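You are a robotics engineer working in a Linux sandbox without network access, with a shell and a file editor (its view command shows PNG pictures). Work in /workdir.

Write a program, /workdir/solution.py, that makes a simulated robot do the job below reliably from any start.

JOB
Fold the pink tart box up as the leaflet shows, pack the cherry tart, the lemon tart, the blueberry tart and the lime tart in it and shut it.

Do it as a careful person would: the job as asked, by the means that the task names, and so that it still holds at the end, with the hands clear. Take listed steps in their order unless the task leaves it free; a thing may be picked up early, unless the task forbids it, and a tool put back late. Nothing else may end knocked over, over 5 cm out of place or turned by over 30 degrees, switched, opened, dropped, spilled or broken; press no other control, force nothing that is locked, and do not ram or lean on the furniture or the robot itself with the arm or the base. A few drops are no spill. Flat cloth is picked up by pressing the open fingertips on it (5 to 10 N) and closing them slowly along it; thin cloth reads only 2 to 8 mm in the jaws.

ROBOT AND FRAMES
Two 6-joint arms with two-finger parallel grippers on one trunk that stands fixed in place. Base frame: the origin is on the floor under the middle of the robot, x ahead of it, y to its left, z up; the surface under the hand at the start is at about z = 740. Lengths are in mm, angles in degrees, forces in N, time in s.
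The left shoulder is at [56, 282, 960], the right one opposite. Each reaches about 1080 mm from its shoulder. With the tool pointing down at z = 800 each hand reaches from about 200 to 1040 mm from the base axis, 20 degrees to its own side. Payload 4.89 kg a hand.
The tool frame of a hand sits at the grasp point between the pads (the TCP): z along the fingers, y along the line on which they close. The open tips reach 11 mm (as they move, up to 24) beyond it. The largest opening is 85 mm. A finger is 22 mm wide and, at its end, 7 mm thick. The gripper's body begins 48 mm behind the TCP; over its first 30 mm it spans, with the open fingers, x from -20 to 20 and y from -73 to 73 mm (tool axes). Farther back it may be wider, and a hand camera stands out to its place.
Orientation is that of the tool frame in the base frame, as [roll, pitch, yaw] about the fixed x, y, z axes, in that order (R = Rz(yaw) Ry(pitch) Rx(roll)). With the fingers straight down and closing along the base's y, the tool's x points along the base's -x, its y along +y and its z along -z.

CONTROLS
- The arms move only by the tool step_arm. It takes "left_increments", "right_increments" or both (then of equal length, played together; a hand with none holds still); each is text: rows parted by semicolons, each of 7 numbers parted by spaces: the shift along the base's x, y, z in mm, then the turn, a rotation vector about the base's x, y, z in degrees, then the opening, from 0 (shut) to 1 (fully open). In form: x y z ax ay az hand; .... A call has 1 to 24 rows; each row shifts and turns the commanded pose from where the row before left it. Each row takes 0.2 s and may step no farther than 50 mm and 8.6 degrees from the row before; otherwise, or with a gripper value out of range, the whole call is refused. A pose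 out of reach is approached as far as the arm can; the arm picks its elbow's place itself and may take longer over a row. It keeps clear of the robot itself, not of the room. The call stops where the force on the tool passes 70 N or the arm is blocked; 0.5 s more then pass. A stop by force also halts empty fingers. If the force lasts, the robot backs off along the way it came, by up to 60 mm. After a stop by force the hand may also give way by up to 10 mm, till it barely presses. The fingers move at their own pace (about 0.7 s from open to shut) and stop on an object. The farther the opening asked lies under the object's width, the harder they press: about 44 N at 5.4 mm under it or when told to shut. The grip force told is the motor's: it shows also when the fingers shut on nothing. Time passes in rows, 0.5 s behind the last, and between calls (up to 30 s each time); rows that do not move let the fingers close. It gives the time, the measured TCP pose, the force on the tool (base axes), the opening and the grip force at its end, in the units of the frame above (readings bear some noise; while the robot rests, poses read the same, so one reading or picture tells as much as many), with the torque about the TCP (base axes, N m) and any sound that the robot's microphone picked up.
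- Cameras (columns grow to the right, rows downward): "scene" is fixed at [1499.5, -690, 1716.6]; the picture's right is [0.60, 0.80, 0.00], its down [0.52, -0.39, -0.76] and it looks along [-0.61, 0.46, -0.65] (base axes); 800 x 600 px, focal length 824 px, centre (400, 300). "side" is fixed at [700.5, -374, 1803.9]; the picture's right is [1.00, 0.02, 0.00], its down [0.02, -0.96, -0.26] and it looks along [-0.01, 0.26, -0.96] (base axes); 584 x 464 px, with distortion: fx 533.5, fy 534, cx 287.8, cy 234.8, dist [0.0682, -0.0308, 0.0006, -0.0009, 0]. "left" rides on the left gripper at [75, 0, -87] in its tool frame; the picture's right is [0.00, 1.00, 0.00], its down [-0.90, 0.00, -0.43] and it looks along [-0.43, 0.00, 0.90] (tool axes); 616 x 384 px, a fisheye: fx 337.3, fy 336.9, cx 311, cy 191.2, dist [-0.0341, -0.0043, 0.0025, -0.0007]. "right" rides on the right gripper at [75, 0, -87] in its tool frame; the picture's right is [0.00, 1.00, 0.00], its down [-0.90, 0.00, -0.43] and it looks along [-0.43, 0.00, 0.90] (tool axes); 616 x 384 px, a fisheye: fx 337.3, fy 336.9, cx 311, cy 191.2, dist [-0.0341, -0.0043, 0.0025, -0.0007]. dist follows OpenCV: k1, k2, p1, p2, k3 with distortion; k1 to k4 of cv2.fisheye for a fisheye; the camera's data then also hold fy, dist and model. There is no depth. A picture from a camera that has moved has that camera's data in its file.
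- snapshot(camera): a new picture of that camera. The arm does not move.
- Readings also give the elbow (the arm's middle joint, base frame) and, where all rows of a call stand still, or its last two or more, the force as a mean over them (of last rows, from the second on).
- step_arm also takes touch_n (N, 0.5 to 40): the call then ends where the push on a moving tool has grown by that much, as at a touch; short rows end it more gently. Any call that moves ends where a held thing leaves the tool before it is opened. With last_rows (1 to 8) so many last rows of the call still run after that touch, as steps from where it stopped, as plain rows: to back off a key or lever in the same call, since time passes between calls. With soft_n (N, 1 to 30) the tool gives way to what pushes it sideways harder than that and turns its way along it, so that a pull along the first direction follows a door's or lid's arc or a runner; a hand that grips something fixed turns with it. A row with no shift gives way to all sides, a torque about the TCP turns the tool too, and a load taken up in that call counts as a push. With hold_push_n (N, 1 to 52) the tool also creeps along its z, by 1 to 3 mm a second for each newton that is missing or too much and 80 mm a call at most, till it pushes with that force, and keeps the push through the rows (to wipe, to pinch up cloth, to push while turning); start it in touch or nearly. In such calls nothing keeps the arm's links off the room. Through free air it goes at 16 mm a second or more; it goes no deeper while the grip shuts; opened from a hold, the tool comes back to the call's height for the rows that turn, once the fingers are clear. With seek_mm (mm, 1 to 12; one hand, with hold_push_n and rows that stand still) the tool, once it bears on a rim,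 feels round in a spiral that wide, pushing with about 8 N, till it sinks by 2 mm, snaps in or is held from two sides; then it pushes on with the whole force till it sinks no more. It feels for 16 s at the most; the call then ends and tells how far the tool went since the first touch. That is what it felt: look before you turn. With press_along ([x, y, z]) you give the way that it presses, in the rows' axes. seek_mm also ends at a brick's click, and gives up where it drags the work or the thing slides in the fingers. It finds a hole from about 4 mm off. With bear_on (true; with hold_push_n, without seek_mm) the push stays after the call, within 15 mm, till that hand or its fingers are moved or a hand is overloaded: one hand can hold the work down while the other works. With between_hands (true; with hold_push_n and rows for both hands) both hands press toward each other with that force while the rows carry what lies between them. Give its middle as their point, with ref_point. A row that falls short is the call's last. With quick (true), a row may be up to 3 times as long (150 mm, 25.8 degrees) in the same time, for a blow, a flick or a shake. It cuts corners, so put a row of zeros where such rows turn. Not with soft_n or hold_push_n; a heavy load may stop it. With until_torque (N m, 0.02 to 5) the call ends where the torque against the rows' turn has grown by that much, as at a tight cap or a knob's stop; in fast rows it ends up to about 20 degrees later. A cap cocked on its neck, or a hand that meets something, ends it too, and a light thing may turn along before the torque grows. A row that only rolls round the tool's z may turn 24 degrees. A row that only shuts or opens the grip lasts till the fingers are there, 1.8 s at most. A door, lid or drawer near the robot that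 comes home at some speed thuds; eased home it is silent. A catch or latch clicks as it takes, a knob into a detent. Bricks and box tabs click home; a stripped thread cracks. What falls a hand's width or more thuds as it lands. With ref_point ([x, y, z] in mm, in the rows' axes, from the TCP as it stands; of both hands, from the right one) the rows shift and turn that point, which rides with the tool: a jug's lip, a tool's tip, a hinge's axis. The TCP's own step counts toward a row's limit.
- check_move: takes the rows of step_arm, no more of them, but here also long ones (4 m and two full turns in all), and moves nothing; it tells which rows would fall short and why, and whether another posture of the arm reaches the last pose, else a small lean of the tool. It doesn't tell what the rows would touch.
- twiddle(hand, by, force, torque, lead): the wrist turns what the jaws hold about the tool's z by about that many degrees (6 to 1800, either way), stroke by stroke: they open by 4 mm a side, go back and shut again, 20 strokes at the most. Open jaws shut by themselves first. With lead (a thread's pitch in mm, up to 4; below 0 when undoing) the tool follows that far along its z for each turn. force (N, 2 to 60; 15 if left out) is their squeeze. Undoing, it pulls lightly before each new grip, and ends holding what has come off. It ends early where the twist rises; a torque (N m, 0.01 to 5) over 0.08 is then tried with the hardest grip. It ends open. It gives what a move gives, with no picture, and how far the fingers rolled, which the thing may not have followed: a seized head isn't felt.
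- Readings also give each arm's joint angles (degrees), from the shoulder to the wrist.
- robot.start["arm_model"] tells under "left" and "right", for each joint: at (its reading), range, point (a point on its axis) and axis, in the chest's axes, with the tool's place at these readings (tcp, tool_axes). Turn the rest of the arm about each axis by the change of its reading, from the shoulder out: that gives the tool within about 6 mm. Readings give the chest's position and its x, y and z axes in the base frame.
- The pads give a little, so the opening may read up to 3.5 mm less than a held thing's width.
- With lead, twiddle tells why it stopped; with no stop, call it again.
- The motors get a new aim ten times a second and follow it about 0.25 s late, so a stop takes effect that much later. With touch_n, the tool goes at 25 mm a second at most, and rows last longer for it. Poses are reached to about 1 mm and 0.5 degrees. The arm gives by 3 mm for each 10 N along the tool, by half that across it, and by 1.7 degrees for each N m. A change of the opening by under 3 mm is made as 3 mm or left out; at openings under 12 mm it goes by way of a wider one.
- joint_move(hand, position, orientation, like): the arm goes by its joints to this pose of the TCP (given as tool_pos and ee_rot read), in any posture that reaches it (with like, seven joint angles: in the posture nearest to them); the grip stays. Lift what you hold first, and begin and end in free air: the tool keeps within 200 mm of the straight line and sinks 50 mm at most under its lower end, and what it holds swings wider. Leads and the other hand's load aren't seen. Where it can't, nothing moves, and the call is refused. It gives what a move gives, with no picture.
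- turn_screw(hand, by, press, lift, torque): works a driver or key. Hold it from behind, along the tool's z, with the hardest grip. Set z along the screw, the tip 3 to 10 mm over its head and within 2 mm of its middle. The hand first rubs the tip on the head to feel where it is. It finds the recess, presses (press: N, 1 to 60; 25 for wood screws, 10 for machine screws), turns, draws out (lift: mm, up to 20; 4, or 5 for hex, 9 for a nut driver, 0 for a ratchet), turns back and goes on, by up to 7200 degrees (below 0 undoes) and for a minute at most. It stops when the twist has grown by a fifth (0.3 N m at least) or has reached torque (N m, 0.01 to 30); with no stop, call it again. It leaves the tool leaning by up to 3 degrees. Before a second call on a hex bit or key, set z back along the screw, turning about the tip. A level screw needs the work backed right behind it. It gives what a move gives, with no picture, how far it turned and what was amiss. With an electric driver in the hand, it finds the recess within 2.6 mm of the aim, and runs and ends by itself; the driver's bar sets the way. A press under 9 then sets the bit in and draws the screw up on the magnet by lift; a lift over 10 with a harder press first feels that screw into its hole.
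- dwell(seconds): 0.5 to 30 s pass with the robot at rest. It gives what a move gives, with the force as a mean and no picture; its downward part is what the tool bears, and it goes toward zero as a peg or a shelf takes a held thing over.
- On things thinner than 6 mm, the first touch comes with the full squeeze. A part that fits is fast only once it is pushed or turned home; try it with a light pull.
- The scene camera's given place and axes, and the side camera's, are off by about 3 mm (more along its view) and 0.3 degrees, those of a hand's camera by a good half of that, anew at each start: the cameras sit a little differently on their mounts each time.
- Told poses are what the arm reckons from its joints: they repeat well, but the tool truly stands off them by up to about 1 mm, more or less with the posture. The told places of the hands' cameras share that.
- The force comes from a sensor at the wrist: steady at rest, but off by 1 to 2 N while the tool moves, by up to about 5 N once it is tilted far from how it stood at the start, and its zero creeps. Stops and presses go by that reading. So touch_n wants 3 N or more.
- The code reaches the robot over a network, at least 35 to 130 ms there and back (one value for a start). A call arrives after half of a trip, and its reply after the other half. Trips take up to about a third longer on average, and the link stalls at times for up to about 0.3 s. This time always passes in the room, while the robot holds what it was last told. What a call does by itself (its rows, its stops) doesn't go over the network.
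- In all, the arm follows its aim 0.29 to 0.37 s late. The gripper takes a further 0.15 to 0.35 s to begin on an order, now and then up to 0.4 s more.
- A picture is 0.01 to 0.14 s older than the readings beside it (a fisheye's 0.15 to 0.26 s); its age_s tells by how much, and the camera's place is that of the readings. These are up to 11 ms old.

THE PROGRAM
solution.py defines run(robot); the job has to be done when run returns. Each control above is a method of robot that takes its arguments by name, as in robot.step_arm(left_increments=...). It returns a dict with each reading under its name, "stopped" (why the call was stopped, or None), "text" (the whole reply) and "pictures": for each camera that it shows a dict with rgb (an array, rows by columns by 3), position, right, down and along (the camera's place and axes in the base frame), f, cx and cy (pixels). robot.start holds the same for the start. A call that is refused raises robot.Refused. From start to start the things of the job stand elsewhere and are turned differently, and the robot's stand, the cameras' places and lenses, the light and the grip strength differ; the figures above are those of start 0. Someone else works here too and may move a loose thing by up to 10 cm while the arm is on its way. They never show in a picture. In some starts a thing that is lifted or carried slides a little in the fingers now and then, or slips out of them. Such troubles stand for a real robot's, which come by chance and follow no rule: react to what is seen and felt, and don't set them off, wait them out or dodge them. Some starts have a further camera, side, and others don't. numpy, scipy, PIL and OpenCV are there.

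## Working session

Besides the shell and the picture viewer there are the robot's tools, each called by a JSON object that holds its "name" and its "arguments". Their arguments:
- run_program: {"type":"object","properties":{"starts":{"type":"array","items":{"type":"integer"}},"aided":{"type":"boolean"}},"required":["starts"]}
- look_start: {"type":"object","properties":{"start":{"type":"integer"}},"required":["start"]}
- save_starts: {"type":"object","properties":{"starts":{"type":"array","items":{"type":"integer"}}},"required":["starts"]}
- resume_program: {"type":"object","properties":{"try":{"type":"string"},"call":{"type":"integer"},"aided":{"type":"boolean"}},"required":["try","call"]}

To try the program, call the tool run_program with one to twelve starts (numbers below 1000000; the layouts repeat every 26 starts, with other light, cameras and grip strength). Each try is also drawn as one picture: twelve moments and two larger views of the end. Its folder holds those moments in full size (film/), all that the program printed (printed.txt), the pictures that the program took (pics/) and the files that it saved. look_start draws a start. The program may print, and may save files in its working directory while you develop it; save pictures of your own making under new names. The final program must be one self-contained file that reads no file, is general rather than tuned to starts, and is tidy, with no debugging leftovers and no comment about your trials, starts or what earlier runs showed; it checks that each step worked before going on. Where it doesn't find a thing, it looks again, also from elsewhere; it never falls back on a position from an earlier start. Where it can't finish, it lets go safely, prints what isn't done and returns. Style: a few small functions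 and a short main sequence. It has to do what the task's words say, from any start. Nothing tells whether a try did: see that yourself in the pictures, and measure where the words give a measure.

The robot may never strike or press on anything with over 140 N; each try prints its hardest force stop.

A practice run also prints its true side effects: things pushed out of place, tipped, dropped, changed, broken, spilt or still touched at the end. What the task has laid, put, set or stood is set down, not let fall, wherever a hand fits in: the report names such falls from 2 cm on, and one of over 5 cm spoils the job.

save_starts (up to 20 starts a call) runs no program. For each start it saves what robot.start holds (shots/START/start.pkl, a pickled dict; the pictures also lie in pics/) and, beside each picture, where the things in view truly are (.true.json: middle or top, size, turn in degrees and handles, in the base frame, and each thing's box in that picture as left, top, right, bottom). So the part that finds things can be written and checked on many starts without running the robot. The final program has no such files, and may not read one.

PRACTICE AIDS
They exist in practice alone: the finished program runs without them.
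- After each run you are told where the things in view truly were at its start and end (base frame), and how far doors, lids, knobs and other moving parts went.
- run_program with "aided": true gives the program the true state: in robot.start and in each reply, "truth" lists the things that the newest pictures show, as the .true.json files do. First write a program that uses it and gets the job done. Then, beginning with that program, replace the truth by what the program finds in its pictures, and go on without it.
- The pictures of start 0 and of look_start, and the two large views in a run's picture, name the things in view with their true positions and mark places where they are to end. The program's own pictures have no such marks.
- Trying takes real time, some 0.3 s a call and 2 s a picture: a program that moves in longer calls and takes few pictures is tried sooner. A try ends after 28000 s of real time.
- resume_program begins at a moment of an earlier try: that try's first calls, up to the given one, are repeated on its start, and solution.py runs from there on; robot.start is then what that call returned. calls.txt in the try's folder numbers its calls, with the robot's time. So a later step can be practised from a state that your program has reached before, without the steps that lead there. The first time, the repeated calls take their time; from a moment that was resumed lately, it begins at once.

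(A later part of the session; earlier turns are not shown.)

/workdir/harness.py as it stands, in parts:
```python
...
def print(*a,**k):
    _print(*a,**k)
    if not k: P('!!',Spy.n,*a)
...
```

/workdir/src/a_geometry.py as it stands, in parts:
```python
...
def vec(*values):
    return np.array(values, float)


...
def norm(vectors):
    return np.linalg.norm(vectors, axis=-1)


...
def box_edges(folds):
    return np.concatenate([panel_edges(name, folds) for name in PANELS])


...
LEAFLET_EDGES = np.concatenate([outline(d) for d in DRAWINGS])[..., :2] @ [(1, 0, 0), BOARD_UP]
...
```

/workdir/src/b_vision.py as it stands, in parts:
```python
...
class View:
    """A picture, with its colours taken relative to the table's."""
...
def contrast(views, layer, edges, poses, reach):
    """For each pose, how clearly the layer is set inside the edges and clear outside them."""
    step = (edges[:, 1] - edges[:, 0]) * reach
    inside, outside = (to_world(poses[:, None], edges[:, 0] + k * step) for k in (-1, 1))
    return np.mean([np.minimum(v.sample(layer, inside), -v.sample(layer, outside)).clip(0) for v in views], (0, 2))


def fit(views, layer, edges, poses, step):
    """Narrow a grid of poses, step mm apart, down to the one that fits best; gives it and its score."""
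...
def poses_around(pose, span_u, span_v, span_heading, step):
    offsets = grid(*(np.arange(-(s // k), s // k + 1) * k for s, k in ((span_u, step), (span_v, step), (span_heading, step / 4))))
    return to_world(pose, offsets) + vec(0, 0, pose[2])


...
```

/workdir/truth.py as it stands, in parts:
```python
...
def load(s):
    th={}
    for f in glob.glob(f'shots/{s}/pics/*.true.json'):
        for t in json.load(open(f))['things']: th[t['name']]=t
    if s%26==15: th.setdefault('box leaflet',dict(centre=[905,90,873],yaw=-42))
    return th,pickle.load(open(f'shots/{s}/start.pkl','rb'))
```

{"name": "run_program", "arguments": {"starts": [28,31,48,30,46,49], "aided": true}}

```text
start 28: the program ran to its end; ended at 1204 s after 557 calls; force stops 0; side effects: none; picture: runs/064_start28/film.png
truly, at the start (base frame, mm): pink tart box middle [592.0, 70.0, 741.0], turned -107.0 degrees; cherry tart middle [319.0, -51.0, 750.0], turned -27.0 degrees; pink tart box inside top [593.0, 69.0, 743.0], turned -107.0 degrees; lemon tart middle [338.0, 148.0, 750.0], turned 166.0 degrees; blueberry tart middle [1049.0, 67.0, 750.0], turned 10.0 degrees; lime tart middle [955.0, -98.0, 750.0], turned 75.0 degrees; pink tart box left front ear middle [516.0, 205.0, 741.0], turned to -0.0 degrees (shut 90.0, open 0.0); box leaflet middle [717.0, 309.0, 873.0], turned -5.0 degrees; pink tart box wall top middle [457.0, 112.0, 741.0], turned to -0.0 degrees (shut 90.0, open 0.0); pink tart box left side middle [623.0, 172.0, 741.0], turned to -0.0 degrees (shut 90.0, open 0.0); pink tart box inner wall middle [430.0, 120.0, 741.0], turned to -0.0 degrees (shut 90.0, open 0.0); pink tart box front wall middle [484.0, 103.0, 741.0], turned to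 -0.0 degrees (shut 90.0, open 0.0); pink tart box right back ear middle [666.0, -66.0, 741.0], turned to 0.0 degrees (shut 90.0, open 0.0); pink tart box right side middle [560.0, -33.0, 741.0], turned to -0.0 degrees (shut 90.0, open 0.0); pink tart box right lid wing middle [775.0, -89.0, 741.0], turned to 0.0 degrees (shut 90.0, open 0.0); pink tart box right front ear middle [452.0, 1.0, 741.0], turned to -0.0 degrees (shut 90.0, open 0.0)
truly, at the end (base frame, mm): pink tart box middle [525.0, -64.0, 741.0], turned -99.0 degrees; cherry tart middle [490.0, -92.0, 753.0], turned -41.0 degrees; pink tart box inside top [527.0, -64.0, 743.0], turned -99.0 degrees; lemon tart middle [557.0, -103.0, 753.0], turned 49.0 degrees; blueberry tart middle [567.0, -37.0, 753.0], turned 18.0 degrees; lime tart middle [501.0, -30.0, 753.0], turned 0.0 degrees
truly, parts that move: pink tart box left front ear turns from 90 (shut) to 0 (open) degrees: -0 at the start, -19.4 to 147.5 on the way, 89.6 at the end; pink tart box wall top turns from 90 (shut) to 0 (open) degrees: -0 at the start, -0 to 98 on the way, 89.4 at the end; pink tart box left side turns from 90 (shut) to 0 (open) degrees: -0 at the start, -0 to 143.9 on the way, 89.5 at the end; pink tart box inner wall turns from 90 (shut) to 0 (open) degrees: -0 at the start, -0 to 109.5 on the way, 89.8 at the end; pink tart box front wall turns from 90 (shut) to 0 (open) degrees: -0 at the start, -0 to 95.2 on the way, 89.4 at the end; pink tart box right back ear turns from 90 (shut) to 0 (open) degrees: 0 at the start, -18.4 to 172 on the way, 89.6 at the end; pink tart box right side turns from 90 (shut) to 0 (open) degrees: -0 at the start, -0 to 143.5 on the way, 89.5 at the end; pink tart box right lid wing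 turns from 90 (shut) to 0 (open) degrees: 0 at the start, 0 to 172 on the way, 90.4 at the end

start 31: the program ran to its end; ended at 991 s after 453 calls; force stops 0; side effects: none; picture: runs/064_start31/film.png
truly, at the start (base frame, mm): pink tart box middle [701.0, 146.0, 741.0], turned -68.0 degrees; cherry tart middle [384.0, 10.0, 750.0], turned 21.0 degrees; pink tart box inside top [702.0, 146.0, 743.0], turned -68.0 degrees; lemon tart middle [301.0, 205.0, 750.0], turned -130.0 degrees; blueberry tart middle [994.0, -18.0, 750.0], turned 160.0 degrees; lime tart middle [1085.0, 153.0, 750.0], turned 54.0 degrees; box leaflet middle [605.0, 405.0, 873.0], turned 2.0 degrees; pink tart box left front ear middle [556.0, 203.0, 741.0], turned to -0.0 degrees (shut 90.0, open 0.0); pink tart box left side middle [661.0, 245.0, 741.0], turned to -0.0 degrees (shut 90.0, open 0.0); pink tart box front wall middle [597.0, 104.0, 741.0], turned to -0.0 degrees (shut 90.0, open 0.0); pink tart box wall top middle [570.0, 93.0, 741.0], turned to -0.0 degrees (shut 90.0, open 0.0); pink tart box inner wall middle [543.0, 82.0, 741.0], turned to -0.0 degrees (shut 90.0, open 0.0); pink tart box left back ear middle [764.0, 287.0, 741.0], turned to 0.0 degrees (shut 90.0, open 0.0); pink tart box right front ear middle [637.0, 4.0, 741.0], turned to -0.0 degrees (shut 90.0, open 0.0); pink tart box back wall middle [805.0, 188.0, 741.0], turned to -0.0 degrees (shut 90.0, open 0.0); pink tart box right side middle [741.0, 46.0, 741.0], turned to -0.0 degrees (shut 90.0, open 0.0)
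truly, at the end (base frame, mm): pink tart box middle [514.0, -6.0, 741.0], turned -94.0 degrees; cherry tart middle [418.0, 229.0, 750.0], turned 28.0 degrees; pink tart box inside top [515.0, -6.0, 743.0], turned -94.0 degrees; lemon tart middle [301.0, 205.0, 750.0], turned -130.0 degrees; blueberry tart middle [326.0, 286.0, 750.0], turned -153.0 degrees; lime tart middle [316.0, 384.0, 750.0], turned 95.0 degrees; box leaflet middle [603.0, 316.0, 873.0], turned -22.0 degrees
truly, parts that move: pink tart box left front ear turns from 90 (shut) to 0 (open) degrees: -0 at the start, -20 to 147.9 on the way, 89.6 at the end; pink tart box left side turns from 90 (shut) to 0 (open) degrees: -0 at the start, -0 to 144.2 on the way, 89.2 at the end; pink tart box front wall turns from 90 (shut) to 0 (open) degrees: -0 at the start, -0 to 92.6 on the way, 89.4 at the end; pink tart box wall top turns from 90 (shut) to 0 (open) degrees: -0 at the start, -0 to 98.1 on the way, 90.4 at the end; pink tart box inner wall turns from 90 (shut) to 0 (open) degrees: -0 at the start, -0 to 109.1 on the way, 88.8 at the end; pink tart box left back ear turns from 90 (shut) to 0 (open) degrees: 0 at the start, -19.9 to 172 on the way, 89.9 at the end; pink tart box right front ear turns from 90 (shut) to 0 (open) degrees: -0 at the start, -15.2 to 149.3 on the way, 89.6 at the end; pink tart box back wall turns from 90 (shut) to 0 (open) degrees: -0 at the start, -2.5 to 86.4 on the way, 26.6 at the end
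raise_back: the back is not folded
raise_back: the box has moved
raise_back: the box has moved
raise_back: the box has moved
Not done: raise_back, pack, pack, pack, pack, shut

start 48: the program ran to its end; ended at 1349 s after 609 calls; force stops 1, the hardest at 76 N; side effects: none; picture: runs/064_start48/film.png
truly, at the start (base frame, mm): pink tart box middle [652.0, -120.0, 741.0], turned 115.0 degrees; cherry tart middle [264.0, -224.0, 750.0], turned 120.0 degrees; pink tart box inside top [650.0, -121.0, 743.0], turned 115.0 degrees; lemon tart middle [366.0, 91.0, 750.0], turned 16.0 degrees; blueberry tart middle [929.0, -236.0, 750.0], turned -158.0 degrees; lime tart middle [1058.0, -125.0, 750.0], turned 85.0 degrees; box leaflet middle [692.0, 170.0, 873.0], turned 2.0 degrees; pink tart box right side middle [607.0, -23.0, 741.0], turned to -0.0 degrees (shut 90.0, open 0.0); pink tart box left lid wing middle [490.0, -301.0, 741.0], turned to 0.0 degrees (shut 90.0, open 0.0); pink tart box left back ear middle [595.0, -264.0, 741.0], turned to 0.0 degrees (shut 90.0, open 0.0); pink tart box right back ear middle [506.0, -70.0, 741.0], turned to 0.0 degrees (shut 90.0, open 0.0); pink tart box right front ear middle [709.0, 24.0, 741.0], turned to -0.0 degrees (shut 90.0, open 0.0); pink tart box left side middle [696.0, -218.0, 741.0], turned to -0.0 degrees (shut 90.0, open 0.0); pink tart box lid middle [452.0, -212.0, 741.0], turned to 0.0 degrees (shut 90.0, open 0.0); pink tart box back wall middle [550.0, -167.0, 741.0], turned to -0.0 degrees (shut 90.0, open 0.0); pink tart box front wall middle [754.0, -74.0, 741.0], turned to -0.0 degrees (shut 90.0, open 0.0)
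truly, at the end (base frame, mm): pink tart box middle [512.0, -171.0, 741.0], turned -104.0 degrees; cherry tart middle [473.0, -193.0, 753.0], turned 118.0 degrees; pink tart box inside top [514.0, -171.0, 743.0], turned -104.0 degrees; lemon tart middle [538.0, -210.0, 753.0], turned -94.0 degrees; blueberry tart middle [555.0, -145.0, 753.0], turned -151.0 degrees; lime tart middle [489.0, -129.0, 753.0], turned -27.0 degrees
truly, parts that move: pink tart box right side turns from 90 (shut) to 0 (open) degrees: -0 at the start, -0 to 144.7 on the way, 89.5 at the end; pink tart box left lid wing turns from 90 (shut) to 0 (open) degrees: 0 at the start, 0 to 172 on the way, 92.8 at the end; pink tart box left back ear turns from 90 (shut) to 0 (open) degrees: 0 at the start, -17.5 to 172 on the way, 89.7 at the end; pink tart box right back ear turns from 90 (shut) to 0 (open) degrees: 0 at the start, -21.3 to 172 on the way, 89.7 at the end; pink tart box right front ear turns from 90 (shut) to 0 (open) degrees: -0 at the start, -21.4 to 147.6 on the way, 89.6 at the end; pink tart box left side turns from 90 (shut) to 0 (open) degrees: -0 at the start, -0 to 143.1 on the way, 89.5 at the end; pink tart box lid turns from 90 (shut) to 0 (open) degrees: 0 at the start, -0.8 to 92.2 on the way, 92.2 at the end; pink tart box back wall turns from 90 (shut) to 0 (open) degrees: -0 at the start, -3 to 90.5 on the way, 90.1 at the end
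fold_front: the right arm stopped in row 23 (right hand): the force on the tool passed its limit at 76 N (the readings are from after the stop); the commanded pose is now the measured one
fold_front: the tabs did not click
pack: there is no tart in the jaws

start 30: the program ran to its end; ended at 1087 s after 491 calls; force stops 0; side effects: none; picture: runs/064_start30/film.png
truly, at the start (base frame, mm): pink tart box middle [664.0, -200.0, 741.0], turned -151.0 degrees; cherry tart middle [475.0, -4.0, 750.0], turned -36.0 degrees; pink tart box inside top [665.0, -201.0, 743.0], turned -151.0 degrees; lemon tart middle [608.0, 134.0, 750.0], turned -156.0 degrees; blueberry tart middle [907.0, -572.0, 750.0], turned 43.0 degrees; lime tart middle [1055.0, -454.0, 750.0], turned -42.0 degrees; pink tart box right back ear middle [626.0, -349.0, 741.0], turned to 0.0 degrees (shut 90.0, open 0.0); pink tart box right side middle [571.0, -252.0, 741.0], turned to -0.0 degrees (shut 90.0, open 0.0); pink tart box right lid wing middle [689.0, -441.0, 741.0], turned to 0.0 degrees (shut 90.0, open 0.0); pink tart box inner wall middle [581.0, -52.0, 741.0], turned to -0.0 degrees (shut 90.0, open 0.0); pink tart box back wall middle [719.0, -298.0, 741.0], turned to -0.0 degrees (shut 90.0, open 0.0); pink tart box wall top middle [595.0, -76.0, 741.0], turned to -0.0 degrees (shut 90.0, open 0.0); pink tart box front wall middle [609.0, -102.0, 741.0], turned to -0.0 degrees (shut 90.0, open 0.0); pink tart box right front ear middle [516.0, -154.0, 741.0], turned to -0.0 degrees (shut 90.0, open 0.0); pink tart box left front ear middle [702.0, -49.0, 741.0], turned to -0.0 degrees (shut 90.0, open 0.0); pink tart box lid middle [772.0, -391.0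, 741.0], turned to 0.0 degrees (shut 90.0, open 0.0)
truly, at the end (base frame, mm): pink tart box middle [483.0, -66.0, 741.0], turned -126.0 degrees; cherry tart middle [439.0, -73.0, 753.0], turned -19.0 degrees; pink tart box inside top [484.0, -67.0, 743.0], turned -126.0 degrees; lemon tart middle [492.0, -112.0, 753.0], turned -122.0 degrees; blueberry tart middle [533.0, -58.0, 753.0], turned 61.0 degrees; lime tart middle [478.0, -18.0, 753.0], turned 57.0 degrees
truly, parts that move: pink tart box right back ear turns from 90 (shut) to 0 (open) degrees: 0 at the start, -17.5 to 172 on the way, 89.7 at the end; pink tart box right side turns from 90 (shut) to 0 (open) degrees: -0 at the start, -0 to 143.1 on the way, 89.5 at the end; pink tart box right lid wing turns from 90 (shut) to 0 (open) degrees: 0 at the start, 0 to 172 on the way, 90.8 at the end; pink tart box inner wall turns from 90 (shut) to 0 (open) degrees: -0 at the start, -0 to 109.5 on the way, 88.8 at the end; pink tart box back wall turns from 90 (shut) to 0 (open) degrees: -0 at the start, -2.3 to 90.5 on the way, 89.9 at the end; pink tart box wall top turns from 90 (shut) to 0 (open) degrees: -0 at the start, -0 to 96.9 on the way, 90.4 at the end; pink tart box front wall turns from 90 (shut) to 0 (open) degrees: -0 at the start, -0 to 93.9 on the way, 89.4 at the end; pink tart box right front ear turns from 90 (shut) to 0 (open) degrees: -0 at the start, -17.6 to 148.2 on the way, 89.6 at the end
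pack: the cherry tart is not in its place

start 46: the program ran to its end; ended at 1013 s after 477 calls; force stops 0; side effects: none; picture: runs/064_start46/film.png
truly, at the start (base frame, mm): pink tart box middle [600.0, -69.0, 741.0], turned -87.0 degrees; cherry tart middle [274.0, -63.0, 750.0], turned 162.0 degrees; pink tart box inside top [601.0, -69.0, 743.0], turned -87.0 degrees; lemon tart middle [286.0, 41.0, 750.0], turned -37.0 degrees; blueberry tart middle [1062.0, -113.0, 750.0], turned -150.0 degrees; lime tart middle [1041.0, 41.0, 750.0], turned -86.0 degrees; pink tart box right side middle [606.0, -176.0, 741.0], turned to -0.0 degrees (shut 90.0, open 0.0); pink tart box right back ear middle [718.0, -170.0, 741.0], turned to 0.0 degrees (shut 90.0, open 0.0); box leaflet middle [554.0, 231.0, 873.0], turned -6.0 degrees; pink tart box right front ear middle [494.0, -183.0, 741.0], turned to -0.0 degrees (shut 90.0, open 0.0); pink tart box right lid wing middle [828.0, -153.0, 741.0], turned to 0.0 degrees (shut 90.0, open 0.0); pink tart box back wall middle [712.0, -63.0, 741.0], turned to -0.0 degrees (shut 90.0, open 0.0); pink tart box front wall middle [488.0, -76.0, 741.0], turned to -0.0 degrees (shut 90.0, open 0.0); pink tart box lid middle [819.0, -57.0, 741.0], turned to 0.0 degrees (shut 90.0, open 0.0); pink tart box wall top middle [459.0, -77.0, 741.0], turned to -0.0 degrees (shut 90.0, open 0.0); pink tart box left side middle [594.0, 38.0, 741.0], turned to -0.0 degrees (shut 90.0, open 0.0)
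truly, at the end (base frame, mm): pink tart box middle [519.0, -118.0, 741.0], turned -98.0 degrees; cherry tart middle [482.0, -146.0, 753.0], turned 141.0 degrees; pink tart box inside top [521.0, -118.0, 743.0], turned -98.0 degrees; lemon tart middle [550.0, -154.0, 753.0], turned -153.0 degrees; blueberry tart middle [559.0, -87.0, 753.0], turned -134.0 degrees; lime tart middle [493.0, -79.0, 753.0], turned 175.0 degrees; box leaflet middle [554.0, 231.0, 873.0], turned -6.0 degrees
truly, parts that move: pink tart box right side turns from 90 (shut) to 0 (open) degrees: -0 at the start, -0 to 143.6 on the way, 89.5 at the end; pink tart box right back ear turns from 90 (shut) to 0 (open) degrees: 0 at the start, -18.7 to 172 on the way, 89.6 at the end; pink tart box right front ear turns from 90 (shut) to 0 (open) degrees: -0 at the start, -18.7 to 145.4 on the way, 89.6 at the end; pink tart box right lid wing turns from 90 (shut) to 0 (open) degrees: 0 at the start, 0 to 172 on the way, 90.8 at the end; pink tart box back wall turns from 90 (shut) to 0 (open) degrees: -0 at the start, -2.9 to 90.5 on the way, 89.9 at the end; pink tart box front wall turns from 90 (shut) to 0 (open) degrees: -0 at the start, -0 to 93.8 on the way, 89.4 at the end; pink tart box lid turns from 90 (shut) to 0 (open) degrees: 0 at the start, -1.1 to 92.4 on the way, 92.4 at the end; pink tart box wall top turns from 90 (shut) to 0 (open) degrees: -0 at the start, -0 to 98 on the way, 89.5 at the end

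start 49: the program ran to its end; ended at 1121 s after 548 calls; force stops 0; side effects: none; picture: runs/064_start49/film.png
truly, at the start (base frame, mm): pink tart box middle [632.0, -36.0, 741.0], turned -83.0 degrees; cherry tart middle [339.0, -24.0, 750.0], turned -106.0 degrees; pink tart box inside top [634.0, -36.0, 743.0], turned -83.0 degrees; lemon tart middle [390.0, 102.0, 750.0], turned 46.0 degrees; blueberry tart middle [1038.0, -113.0, 750.0], turned -86.0 degrees; lime tart middle [1039.0, 38.0, 750.0], turned 141.0 degrees; box leaflet middle [613.0, 294.0, 873.0], turned -4.0 degrees; pink tart box left back ear middle [730.0, 83.0, 741.0], turned to 0.0 degrees (shut 90.0, open 0.0); pink tart box left side middle [619.0, 70.0, 741.0], turned to -0.0 degrees (shut 90.0, open 0.0); pink tart box left lid wing middle [841.0, 87.0, 741.0], turned to 0.0 degrees (shut 90.0, open 0.0); pink tart box right side middle [645.0, -143.0, 741.0], turned to -0.0 degrees (shut 90.0, open 0.0); pink tart box right front ear middle [534.0, -156.0, 741.0], turned to -0.0 degrees (shut 90.0, open 0.0); pink tart box left front ear middle [508.0, 56.0, 741.0], turned to -0.0 degrees (shut 90.0, open 0.0); pink tart box back wall middle [744.0, -23.0, 741.0], turned to -0.0 degrees (shut 90.0, open 0.0); pink tart box right back ear middle [756.0, -129.0, 741.0], turned to 0.0 degrees (shut 90.0, open 0.0); pink tart box lid middle [850.0, -10.0, 741.0], turned to 0.0 degrees (shut 90.0, open 0.0)
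truly, at the end (base frame, mm): pink tart box middle [530.0, -73.0, 741.0], turned -98.0 degrees; cherry tart middle [499.0, -102.0, 753.0], turned -125.0 degrees; pink tart box inside top [532.0, -73.0, 743.0], turned -98.0 degrees; lemon tart middle [564.0, -111.0, 753.0], turned -67.0 degrees; blueberry tart middle [571.0, -45.0, 753.0], turned -67.0 degrees; lime tart middle [505.0, -39.0, 753.0], turned 104.0 degrees; box leaflet middle [613.0, 294.0, 873.0], turned -4.0 degrees
truly, parts that move: pink tart box left back ear turns from 90 (shut) to 0 (open) degrees: 0 at the start, -19.7 to 172 on the way, 89.6 at the end; pink tart box left side turns from 90 (shut) to 0 (open) degrees: -0 at the start, -0 to 144 on the way, 89.5 at the end; pink tart box left lid wing turns from 90 (shut) to 0 (open) degrees: 0 at the start, 0 to 172 on the way, 92.8 at the end; pink tart box right side turns from 90 (shut) to 0 (open) degrees: -0 at the start, -0 to 143.8 on the way, 89.5 at the end; pink tart box right front ear turns from 90 (shut) to 0 (open) degrees: -0 at the start, -19.2 to 152.2 on the way, 89.6 at the end; pink tart box left front ear turns from 90 (shut) to 0 (open) degrees: -0 at the start, -19.7 to 144.4 on the way, 89.6 at the end; pink tart box back wall turns from 90 (shut) to 0 (open) degrees: -0 at the start, -1.7 to 90.5 on the way, 90 at the end; pink tart box right back ear turns from 90 (shut) to 0 (open) degrees: 0 at the start, -19.1 to 172 on the way, 89.6 at the end
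stage_tarts: the lime tart was not found
```

```bash
cd /workdir && ./L 14 '^hold\|^edge\|^confirm\|^hover\|^==\|^packed\|click\|^calls\|^squeeze\|^carried'
```

```text
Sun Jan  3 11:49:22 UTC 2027
/workdir/runs/064_start28
28 carry r[400.0 70.7 19.0] w51/0.9 F[0 -0 0] stopped in row 10 (right hand): the held thing left the tool; the commanded pose is now the measured one
leaflet (704.9 222.1 -4.88) 0.18 (717 309 873) -5
leaflet (679.1 -44.01 -27.38) 0.15 (730 35 876) -28
150 carry l[1046.8 67.8 20.2] w51/1.3 F[1 0 -1] stopped in row 1 (left hand): the held thing left the tool; the commanded pose is now the measured one
leaflet (679.1 -44.01 -27.38) 0.15 (730 35 876) -28
leaflet (718.7 225.6 -2.62) 0.17 (727 313 873) -3
shut (-1 -1 -0.84 -1) (0.59 1.54)
/workdir/runs/064_start30
!! 352 pack: the cherry tart is not in its place
shut (-1 -1 -0.94 -1) (0.06 0.48)
/workdir/runs/064_start31
36 carry r[419.2 231.8 1.7] w51/1.2 F[0 0 1] stopped in row 10 (right hand): the held thing left the tool; the commanded pose is now the measured one
leaflet (597.6 303.6 2.31) 0.17 (605 405 873) 2
leaflet (611.2 -12.45 5.12) 0.16 (612 85 876) 6
leaflet (611.9 -13.86 6) 0.16 (612 85 876) 6
leaflet (607.1 305.6 1.56) 0.17 (616 406 874) 1
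327 bear_on l[211.2 39.0 -9.1] w86/0.9 F[-5 0 45] | -0 -1 0  the left forearm leant on something, up to 6 N
!! 416 raise_back: the back is not folded
!! 425 raise_back: the box has moved
!! 437 raise_back: the box has moved
!! 449 raise_back: the box has moved
!! 453 Not done: raise_back, pack, pack, pack, pack, shut
/workdir/runs/064_start46
103 carry r[980.8 17.2 10.0] w50/1.5 F[-2 -2 -5] the right forearm leant on something, up to 4 N
105 rise r[980.3 17.2 100.0] w72/0.0 F[-2 -1 -6] the right forearm leant on something, up to 7 N
shut (-1 -1 -0.74 -1) (0.24 0.35)
/workdir/runs/064_start48
261 lock_front r[-57.6 0.5 53.1] w0/16.2 F[-1 1 7] | 7 -1 0  fw=90 iw=9 lbe=78 lfe=105 ls=90 rbe=76 rfe=90 rs=89 wt=87 stopped in row 23 (right hand): the force on the tool passed its limit at 76 N (the reading
!! 261 fold_front: the right arm stopped in row 23 (right hand): the force on the tool passed its limit at 76 N (the readings are from after the stop); the commanded pose is now the measured one
552 carry r[493.8 -3.6 31.2] w50/0.1 F[0 1 -0] stopped in row 18 (right hand): the held thing left the tool; the commanded pose is now the measured one
!! 552 pack: there is no tart in the jaws
shut (-1 -1 -0.77 -1) (-0.82 -0.21)
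/workdir/runs/064_start49
!! 154 stage_tarts: the lime tart was not found
174 rise r[985.4 5.9 100.0] w73/0.0 F[2 -0 2] the right forearm leant on something, up to 6 N
194 carry r[309.6 255.2 25.4] w50/1.7 F[0 -0 0] stopped in row 22 (right hand): the held thing left the tool; the commanded pose is now the measured one
shut (-1 -1 -0.97 -1) (-2.02 -0.66)
```

```bash
cd /workdir; grep -v "^squeeze" runs/064_start31/log.txt | sed -n '/^== 1 /,$p' | cut -c1-150 | grep -v "^edge" | head -60
```

```text
== 1 stage_tarts from 13 t=288
hold seen (-3.9 -1.7) 0.2
confirm right side 0.00 0.00 err ((5.9 -1.9) -0.2)
== 2 fold_side -1 from 156 t=341 rbe=-3 rfe=-3 rs=73
== 3 haul from 178 t=368
== 4 true_up from 191 t=386
hold seen (-2 -2) 0
confirm left side 0.00 0.28 err ((0.4 1.3) 0.1)
== 7 fold_side 1 from 199 t=438 lbe=-7 lfe=-7 ls=74
hold seen (-1.1 0.6) 0.1
confirm left front ear 0.01 0.06 err ((2 0.6) 0.2)
confirm left back ear 0.00 0.00 err ((2 0.6) 0.2)
== 8 fold_ears 1 from 222 t=495 lbe=77 lfe=79
hold seen (-2 -2) 0.1
confirm right front ear 0.00 0.06 err ((4.1 0.4) 0.2)
confirm right back ear 0.00 0.00 err ((4.1 0.4) 0.2)
== 9 fold_ears -1 from 246 t=557 rbe=77 rfe=76
hold seen (0.8 -1) -0.1
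313 lock_front r[-79.8 0.9 52.6] w0/19.2 F[-3 -6 32] | -0 -0 -1  fw=90 iw=89 lbe=77 lfe=90 ls=89 rbe=77 rfe=90 rs=89 wt=90 heard: click, click click, 
confirm front 0.03 0.38 err ((1.1 -1.4) 0.1)
confirm inner wall 0.00 0.02 err ((1.1 -1.4) 0.1)
== 10 fold_front from 271 t=673 fw=89 iw=89 lfe=90 ls=89 rfe=90 rs=89 wt=90
327 bear_on l[211.2 39.0 -9.1] w86/0.9 F[-5 0 45] | -0 -1 0  the left forearm leant on something, up to 6 N
hold seen (2 -3.2) 0.5
confirm right wing 0.00 0.02 err ((0.3 -0.6) 0)
== 11 fold_wing -1 from 320 t=737 rbe=90 rlw=93
hold seen (-2.1 -2) -0.1
confirm left wing 0.00 0.36 err ((1.8 -0.1) -0.1)
== 12 fold_wing 1 from 347 t=801 lbe=90 llw=93
hold seen (-0.1 -3.8) 0.5
confirm flap 0.04 0.56 err ((0.3 -0.4) 0.1)
== 13 fold_flap from 373 t=860 lf=49
hold seen (-2 -3.2) 0.5
confirm back 0.15 0.13 err ((0.6 -0.7) 0.1)
!! 416 raise_back: the back is not folded
hold seen (73.3 -3.3) 13.2
!! 425 raise_back: the box has moved
hold seen (98.6 -0.2) 11
!! 437 raise_back: the box has moved
hold seen (97.1 0) 11
!! 449 raise_back: the box has moved
== 14 raise_back from 398 t=986 bw=27 l=-1 rlw=91
== 15 park 1 from 452 t=991
!! 453 Not done: raise_back, pack, pack, pack, pack, shut
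calls 453
```

View /workdir/runs/064_start31/film.png

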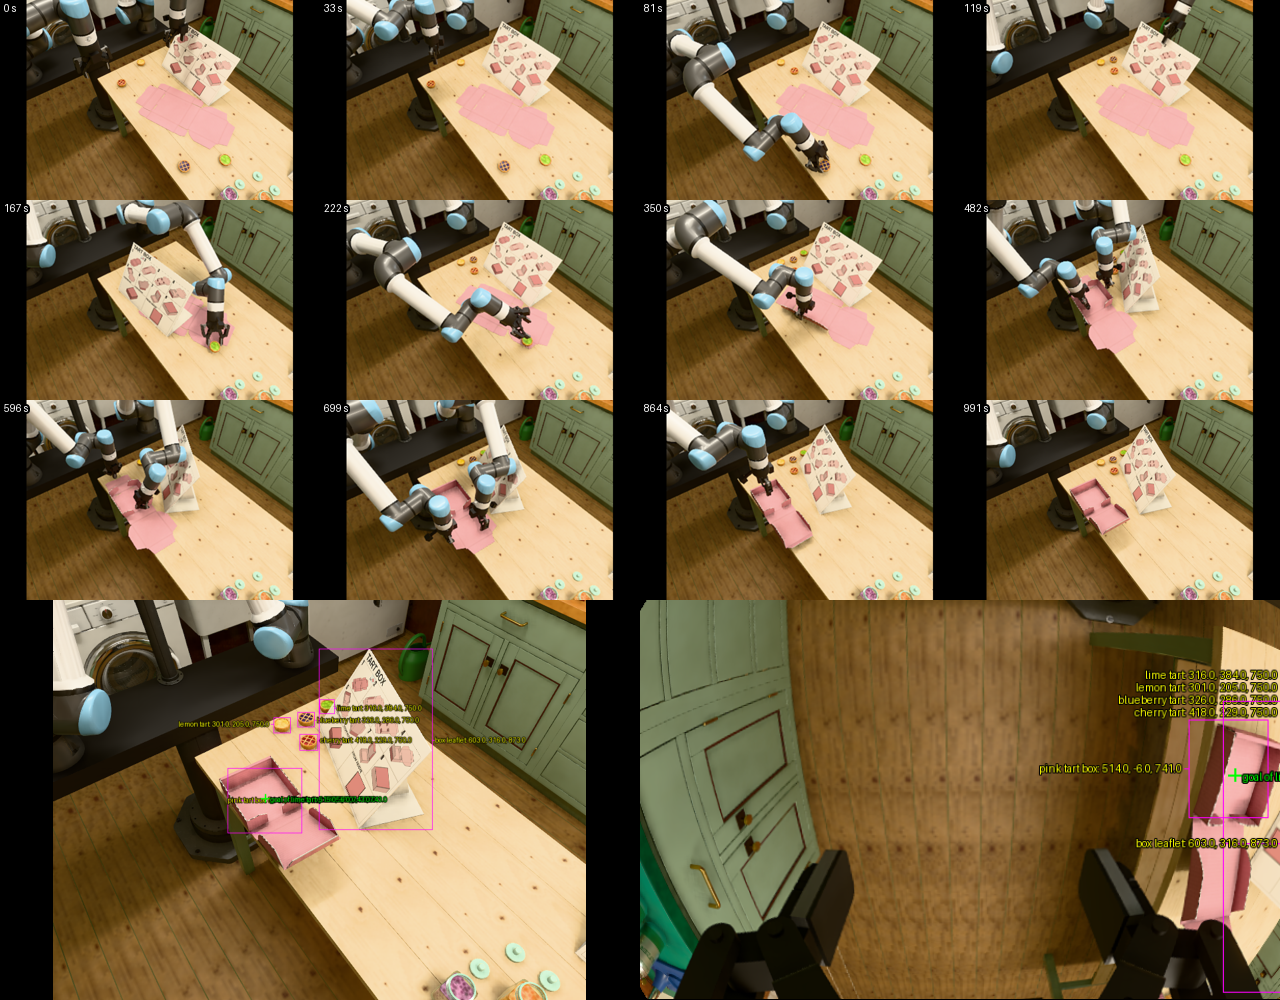

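```bash
cd /workdir && cat > mv.py <<'E'
import pickle,sys,numpy as np
for d in sys.argv[2:]:
  last={}; o=[]
  for n,cam,fn,pic,T in pickle.load(open(d+'/pics.pkl','rb')):
    for k in T:
      if k not in sys.argv[1].replace('_',' ').split(','): continue
      p=np.array([*T[k]['centre'][:2],T[k]['yaw']])
      if k in last and np.linalg.norm((p-last[k][1])[:2])>4: o.append('%s %d-%d %s %s'%(k[:5],last[k][0],n,fn[:8],p.round().astype(int)))
      last[k]=n,p
  print(d,'; '.join(o))
E
python3 mv.py box_leaflet,box runs/064* runs/061*
```

```text
runs/064_start28 box 81-90 overview [533 -65 -98]; box l 123-132 locate_l [730  35 -28]; box l 160-169 locate_l [727 313  -3]; box 539-556 overview [525 -64 -99]
runs/064_start30 box 68-77 overview [ 488  -73 -127]
runs/064_start31 box l 67-76 locate_l [612  85   6]; box l 103-112 locate_l [616 406   1]; box 181-191 overview [525  -8 -93]; box l 191-195 overview [576 280 -30]; box l 350-355 check_un [588 293 -27]; box l 355-373 overview [603 316 -22]
runs/064_start46 box 48-57 overview [ 531 -121  -97]; box 459-476 overview [ 519 -118  -98]
runs/064_start48 box 75-84 overview [ 661 -262   80]; box 84-94 overview [ 580 -326   -5]; box 94-103 overview [ 513 -176 -105]; box 238-268 overview [ 526 -177 -105]; box 320-361 overview [ 522 -175 -104]; box 591-608 overview [ 512 -171 -104]
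runs/064_start49 box 88-97 overview [536 -74 -98]
runs/061_start26 box 77-86 overview [535 -79 -98]; box l 126-135 locate_l [733  71 -26]; box l 162-171 locate_l [666 279  -1]
runs/061_start28 box 113-122 overview [533 -65 -98]
runs/061_start31 
runs/061_start41 box 66-75 overview [ 562  -20 -123]; box 210-247 overview [ 563  -18 -123]; box 452-469 overview [ 555  -11 -123]
runs/061_start48 
```

```bash
cd /workdir && cat > t16.py <<'E'
from dry import *
import collections
def f(d):
  pics=pickle.load(open(d+'/pics.pkl','rb')); S={k:pickle.loads(v) for k,v in pickle.load(open(d+'/state.pkl','rb')).items()}; o=[]
  for k in range(2,15):
    if k not in S or k+1 not in S: continue
    a,b=S[k][2]['folds'],S[k+1][2]['folds']
    if k==14: b={**a,'back':28}
    ov=[x for x in pics if x[2]=='overview' and S[k][0]<x[0]<=S[k+1][0]]
    if len(ov)!=2 and not(k==14 and ov): continue
    for name in b:
      if abs(a.get(name,0)-b[name])<20: continue
      old,new=box_edges({**b,name:0}),box_edges(b)
      if name in('front','inner wall'): old=box_edges(a)
      m=norm(old-new)[:,0]>15; r=[]
      for x in ov[:2]:
        v=[View(x[3])]; box=fit(v,'pink',new,poses_around(S[k][2]['box'],24,24,6,12),12)[0]
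        r+=[contrast(v,'pink',e[m],box[None],3)[0] for e in(old,new)]
      o.append((name,r))
  return o
D=collections.defaultdict(list)
for n,r in sum(Pool(2).map(f,sys.argv[1:]),[]): D[n].append(r)
for n,r in D.items():
  r=np.array(r); print('%-16s'%n,len(r),'unfolded was %.2f-%.2f now %.2f-%.2f | folded was %.2f-%.2f now %.2f-%.2f'%tuple(np.c_[r.min(0),r.max(0)].ravel()))
E
OMP_NUM_THREADS=1 python3 t16.py runs/064* runs/061_start{26,28,41} runs/057_start{35,38,66}
```

```text
right side       12 unfolded was 0.06-0.72 now 0.00-0.00 | folded was 0.00-0.00 now 0.00-0.06
left side        11 unfolded was 0.05-0.72 now 0.00-0.35 | folded was 0.00-0.19 now 0.06-0.57
left front ear   12 unfolded was 0.09-0.56 now 0.00-0.05 | folded was 0.00-0.00 now 0.01-0.31
left back ear    12 unfolded was 0.23-0.67 now 0.00-0.00 | folded was 0.00-0.00 now 0.00-0.26
right front ear  12 unfolded was 0.00-0.06 now 0.00-0.00 | folded was 0.00-0.00 now 0.00-0.33
right back ear   12 unfolded was 0.00-0.03 now 0.00-0.00 | folded was 0.00-0.00 now 0.00-0.30
front            10 unfolded was 0.02-0.22 now 0.00-0.08 | folded was 0.01-0.03 now 0.05-0.18
inner wall       10 unfolded was 0.02-0.22 now 0.00-0.08 | folded was 0.01-0.03 now 0.05-0.18
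right wing       10 unfolded was 0.13-0.99 now 0.00-0.08 | folded was 0.00-0.00 now 0.00-0.07
left wing        9 unfolded was 0.16-0.56 now 0.00-0.08 | folded was 0.00-0.00 now 0.26-0.74
flap             11 unfolded was 0.11-0.93 now 0.00-0.10 | folded was 0.06-0.15 now 0.15-1.00
back             11 unfolded was 0.02-0.30 now 0.03-0.09 | folded was 0.01-0.02 now 0.14-0.29
```

```bash
cd /workdir && cat > t17.py <<'E'
from dry import *
import time
def f(d):
  pics=pickle.load(open(d+'/pics.pkl','rb')); S=pickle.loads(pickle.load(open(d+'/state.pkl','rb'))[1])[2]; o=[]
  for x in [x for x in pics if x[2]=='overview'][::3]:
    t=time.time(); p,s=fit([View(x[3])],'pink',LEAFLET_EDGES,poses_around(S['leaflet'],128,128,32,16),16)
    o.append('%d/%.2f'%(norm((p-S['leaflet'])*vec(1,1,4)),s))
  return d[5:],' '.join(o),'%.1fs'%(time.time()-t)
for r in Pool(2).map(f,sys.argv[1:]): print(*r)
E
OMP_NUM_THREADS=1 python3 t17.py runs/064* runs/061_start{26,41} runs/057_start{35,38}; python3 mv.py lime_tart,cherry_tart runs/064_start{49,30,48}; grep -v "^squeeze" runs/064_start49/log.txt | grep -B11 -A6 "not found" | cut -c1-120
```

```text
064_start28 12/0.14 7/0.06 17/0.05 19/0.05 17/0.05 17/0.05 17/0.05 19/0.05 20/0.05 18/0.05 16/0.05 0.1s
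064_start30 12/0.08 2/0.05 3/0.06 2/0.06 2/0.05 2/0.06 2/0.06 4/0.05 3/0.05 2/0.05 2/0.05 2/0.06 0.1s
064_start31 11/0.15 174/0.04 178/0.08 177/0.11 175/0.09 157/0.12 122/0.13 120/0.14 120/0.14 0.1s
064_start46 152/0.03 10/0.08 7/0.08 11/0.08 9/0.09 12/0.08 1/0.02 9/0.09 9/0.09 10/0.09 7/0.09 0.1s
064_start48 9/0.08 37/0.02 195/0.03 7/0.06 4/0.07 6/0.06 5/0.07 6/0.06 4/0.07 4/0.07 4/0.07 4/0.07 5/0.07 0.1s
064_start49 3/0.11 2/0.07 2/0.07 3/0.07 3/0.07 3/0.07 3/0.08 3/0.08 2/0.07 3/0.07 2/0.07 0.1s
061_start26 22/0.11 3/0.07 5/0.07 6/0.07 6/0.07 6/0.07 6/0.07 6/0.07 6/0.07 5/0.08 6/0.07 6/0.07 0.1s
061_start41 2/0.10 1/0.08 1/0.08 1/0.08 147/0.03 1/0.08 1/0.09 0/0.09 36/0.03 16/0.05 14/0.04 0.1s
057_start35 1/0.08 5/0.03 116/0.02 1/0.08 2/0.08 3/0.08 2/0.08 3/0.08 2/0.09 3/0.08 2/0.08 3/0.08 0.1s
057_start38 14/0.06 16/0.07 13/0.06 17/0.07 17/0.07 17/0.07 18/0.07 16/0.07 15/0.07 17/0.07 17/0.07 17/0.07 17/0.08 18/0.07 17/0.08 0.2s
runs/064_start49 cherr 27-41 tarts_ro [ 528  137 -111]; lime  162-176 tarts_ro [989   8 142]; lime  184-199 tarts_ro [ 307  258 -166]; cherr 207-222 overview [ 467  127 -110]; cherr 432-447 overview [ 499 -102 -124]; lime  505-522 overview [506 -39 104]
runs/064_start30 cherr 27-41 tarts_ro [523 172 -29]; lime  91-105 tarts_ro [592 226  11]; cherr 337-352 overview [527 162 -24]; cherr 375-390 overview [441 -75 -19]; lime  450-465 overview [480 -21  57]
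runs/064_start48 cherr 24-27 tarts_ro [ 288 -139  122]; cherr 34-48 tarts_ro [393 178 131]; lime  138-153 tarts_ro [294  48 132]; cherr 469-484 overview [ 478 -194  118]; lime  543-557 overview [479   9  80]; lime  567-583 overview [ 494 -130  -27]; cherr 591-608 overview [ 473 -193  118]; lime  591-608 overview [ 489 -129  -27]
hover blueberry (0 35) 100 blu:(1.5 -2.2) (5 3 0)
hover blueberry (0 35) 26 blu:(2.5 -3.2) (1 -1 0)
carried 35 35 (625.6 127.5 8.24) 49.9 1.9
hover lime (-175 -58) 100 lim:(-1.2 1.8) (3 9 0)
hover lime (-175 -58) 26  (0 0 0)
hover lime (-175 -58) 100 lim:(-1.2 2.8) (0 1 0)
hover lime (180 -58) 26  (0 0 0)
hover lime (180 -58) 100 lim:(-1.2 2.8) (0 0 0)
hover lime (180 -58) 26  (0 0 0)
hover lime (180 -58) 100 lim:(-1.2 2.8) (0 0 0)
hover lime (180 -58) 26  (0 0 0)
!! 154 stage_tarts: the lime tart was not found
hover lime (180 -58) 100 lim:(-1.2 2.8) (0 0 0)
hover lime (180 -58) 26 lim:(-3.2 1.8) (-2 -1 0)
carried 35 35 (985.6 5.91 10.85) 49.9 1.3
174 rise r[985.4 5.9 100.0] w73/0.0 F[2 -0 2] the right forearm leant on something, up to 6 N
hover lime (0 35) 100 lim:(3.6 -3.1) (5 -6 0)
hover lime (0 35) 26 lim:(1.6 -3.1) (-2 0 0)
```

```bash
cd /workdir && grep -A12 "^194 carry" runs/064_start49/log.txt | cut -c1-110; echo; grep -B9 -A9 "not in its place" runs/064_start30/log.txt | cut -c1-130; echo; grep -B8 -A10 "^552" runs/064_start48/log.txt | cut -c1-130; cat V; grep -n snapshot runs/064_start49/calls.txt | sed -n '18,32p' | tr '\n' ' '
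```

```text
194 carry r[309.6 255.2 25.4] w50/1.7 F[0 -0 0] stopped in row 22 (right hand): the held thing left the tool; 
carried 32 35 (309.6 255.2 25.36) 49.6 1.7
carried 35 35 (307 257.9 7.39) 49.9 2
== 5 stage_tarts from 105 t=342
hold seen (2.2 3.2) -1.4
edge 3.5 floor 0.2 over -249
confirm left side 0.15 0.25 err ((2.8 2.1) -0.4)
== 7 fold_side 1 from 199 t=399 lbe=-7 lfe=-7 ls=74
hold seen (-1.5 5.8) -2
confirm left front ear 0.00 0.02 err ((2.6 2.9) -0.8)
confirm left back ear 0.03 0.00 err ((2.6 2.9) -0.8)
== 8 fold_ears 1 from 222 t=455 lbe=76 lfe=74
hold seen (-3.9 -2) -0.8

confirm back 0.11 0.14 err ((0.1 -0.7) 0.3)
== 14 raise_back from 309 t=786 bw=29 rlw=91
hover cherry (-45 0) 100 lim:(-1.1 -3) lem:(-3.1 1) che:(-2.1 -1) (0 1 0)
hover cherry (-45 0) 26 che:(-1.1 0) (1 1 0)
squeeze 58 58.4 0.1
squeeze 54 54.5 0
squeeze 50 50.8 1.2
carried 35 35 (440.6 -76.13 4.6) 51.7 0
packed cherry -1.51
!! 352 pack: the cherry tart is not in its place
hover cherry (45 0) 100  (0 0 0)
hover cherry (45 0) 190  (0 0 0)
hover cherry (-45 0) 100 lim:(-1.2 -4.4) lem:(-2.2 -0.4) che:(-2.2 -0.4) (1 4 0)
hover cherry (-45 0) 26 che:(-1.2 -0.4) (1 0 0)
squeeze 58 58.4 0.1
squeeze 54 54.5 0.5
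squeeze 50 50.4 2.3
carried 35 35 (440 -75.15 4.6) 50.4 1.7
packed cherry -0.15

carried 35 35 (558.9 -145.9 4.9) 50.8 1.1
packed blueberry -0.06
== 17 pack blueberry from 510 t=1203
hover lime (0 0) 100 lim:(-0.2 -0.4) (-2 1 0)
hover lime (0 0) 26 lim:(-0.2 -0.4) (0 0 0)
squeeze 58 58.3 0
squeeze 54 54.5 0.1
squeeze 50 50.5 1.8
552 carry r[493.8 -3.6 31.2] w50/0.1 F[0 1 -0] stopped in row 18 (right hand): the held thing left the tool; the commanded pose is
carried 18 35 (493.8 -3.58 31.2) 49.6 0.1
!! 552 pack: there is no tart in the jaws
hover lime (0 0) 100 lim:(0.8 -1.6) (-14 11 0)
hover lime (0 0) 100 lim:(0.8 -1.6) (0 0 0)
hover lime (0 0) 26 lim:(0.8 -0.6) (0 1 0)
squeeze 58 58.3 0
squeeze 54 54.5 0.1
squeeze 50 51.3 1.5
carried 35 35 (493.7 -130.5 5) 51.3 0.7
packed lime -0.16
#!/usr/bin/env python3
"""./V run idx... : sheet of the program's pictures"""
import sys,glob,pickle,cv2,numpy as np
d=sorted(glob.glob('/workdir/runs/%s*'%sys.argv[1]))[-1]; P=pickle.load(open(d+'/pics.pkl','rb'))
ims=[cv2.resize((P[int(i)] if int(i)<=0 else min(P,key=lambda p:abs(p[0]-int(i))))[3]['rgb'][...,::-1],(616,384)) for i in sys.argv[2:]]
ims+=[0*ims[0]]*(len(ims)%2*(len(ims)>1))
cv2.imwrite('/workdir/v.png',np.vstack([np.hstack(ims[i:i+2]) for i in range(0,len(ims),2)]))
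88:88 157.9 s snapshot 97:97 178.1 s snapshot 101:101 187.0 s snapshot 105:105 196.0 s snapshot 108:108 201.7 s snapshot 111:111 204.9 s snapshot 125:125 229.6 s snapshot 130:130 240.6 s snapshot 133:133 243.8 s snapshot 137:137 248.7 s snapshot 140:140 252.1 s snapshot 144:144 257.0 s snapshot 147:147 260.2 s snapshot 151:151 265.2 s snapshot 154:154 268.4 s snapshot 
```

```bash
cd /workdir && for d in runs/064*; do echo -n "$d: "; grep -B1 "^carried" $d/log.txt | grep -v "^--" | awk '/^squeeze/{printf "%s/%s>",$3,$4} /^carried/{printf "%s ",$NF}'; echo; done; ./V 064_start49 133 140 207 222; python3 - <<'E'
import pickle
for n,cam,fn,pic,T in pickle.load(open('/workdir/runs/064_start49/pics.pkl','rb')):
    if 195<n<250: print(n,cam,fn,T['cherry tart']['centre'],T['box']['centre'])
E
```

```text
runs/064_start28: 0.9 2.1 49.6/1.4>1.7 49.9/1.3>2.1 1.3 0.8 50.8/1.3>0.9 50.5/1.6>1.7 50.8/1>0.8 49.6/1.6>1.5 50.8/1.7>1.4 50.5/1.3>2 
runs/064_start30: 51.2/1>1.8 51.2/1.5>1.3 50.8/1.2>0 50.4/2.3>1.7 50.4/2.1>2.2 51.2/1.1>0.4 50.8/1.8>1.3 
runs/064_start31: 1.2 50.4/1.6>1.3 50.8/1.1>1.7 50.8/1.8>0.7 50.8/1.5>1.1 
runs/064_start46: 49.9/1.5>1.5 1.5 50.4/2.4>2 50.8/1>1.3 50.8/1.1>1.4 50.8/1.3>0.7 50.4/1.9>1.5 
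runs/064_start48: 50.5/1.3>1.6 50.8/1.3>1.2 50.5/1.7>1.8 50.5/1.6>1.3 50.5/2.1>1.3 50.8/1.6>1.1 0.1 51.3/1.5>0.7 
runs/064_start49: 50.9/1.5>1.5 49.9/2.2>1.3 49.9/1.5>1.9 49.9/2.1>1.3 1.7 2 49.9/1.7>2.1 49.9/2.6>1.8 50.6/1.5>1.3 50.9/1.1>1.4 
199 right tarts_round [528.0, 137.0, 750.0] [536.0, -74.0, 742.0]
202 right overview [528.0, 137.0, 750.0] [536.0, -74.0, 742.0]
207 left check_unmoved [528.0, 137.0, 750.0] [536.0, -74.0, 741.0]
222 right overview [467.0, 127.0, 750.0] [535.0, -74.0, 742.0]
225 right overview [467.0, 127.0, 750.0] [535.0, -74.0, 742.0]
230 left check_unmoved [467.0, 127.0, 750.0] [535.0, -74.0, 741.0]
246 right overview [467.0, 127.0, 750.0] [534.0, -74.0, 742.0]
249 right overview [467.0, 127.0, 750.0] [534.0, -74.0, 742.0]
```

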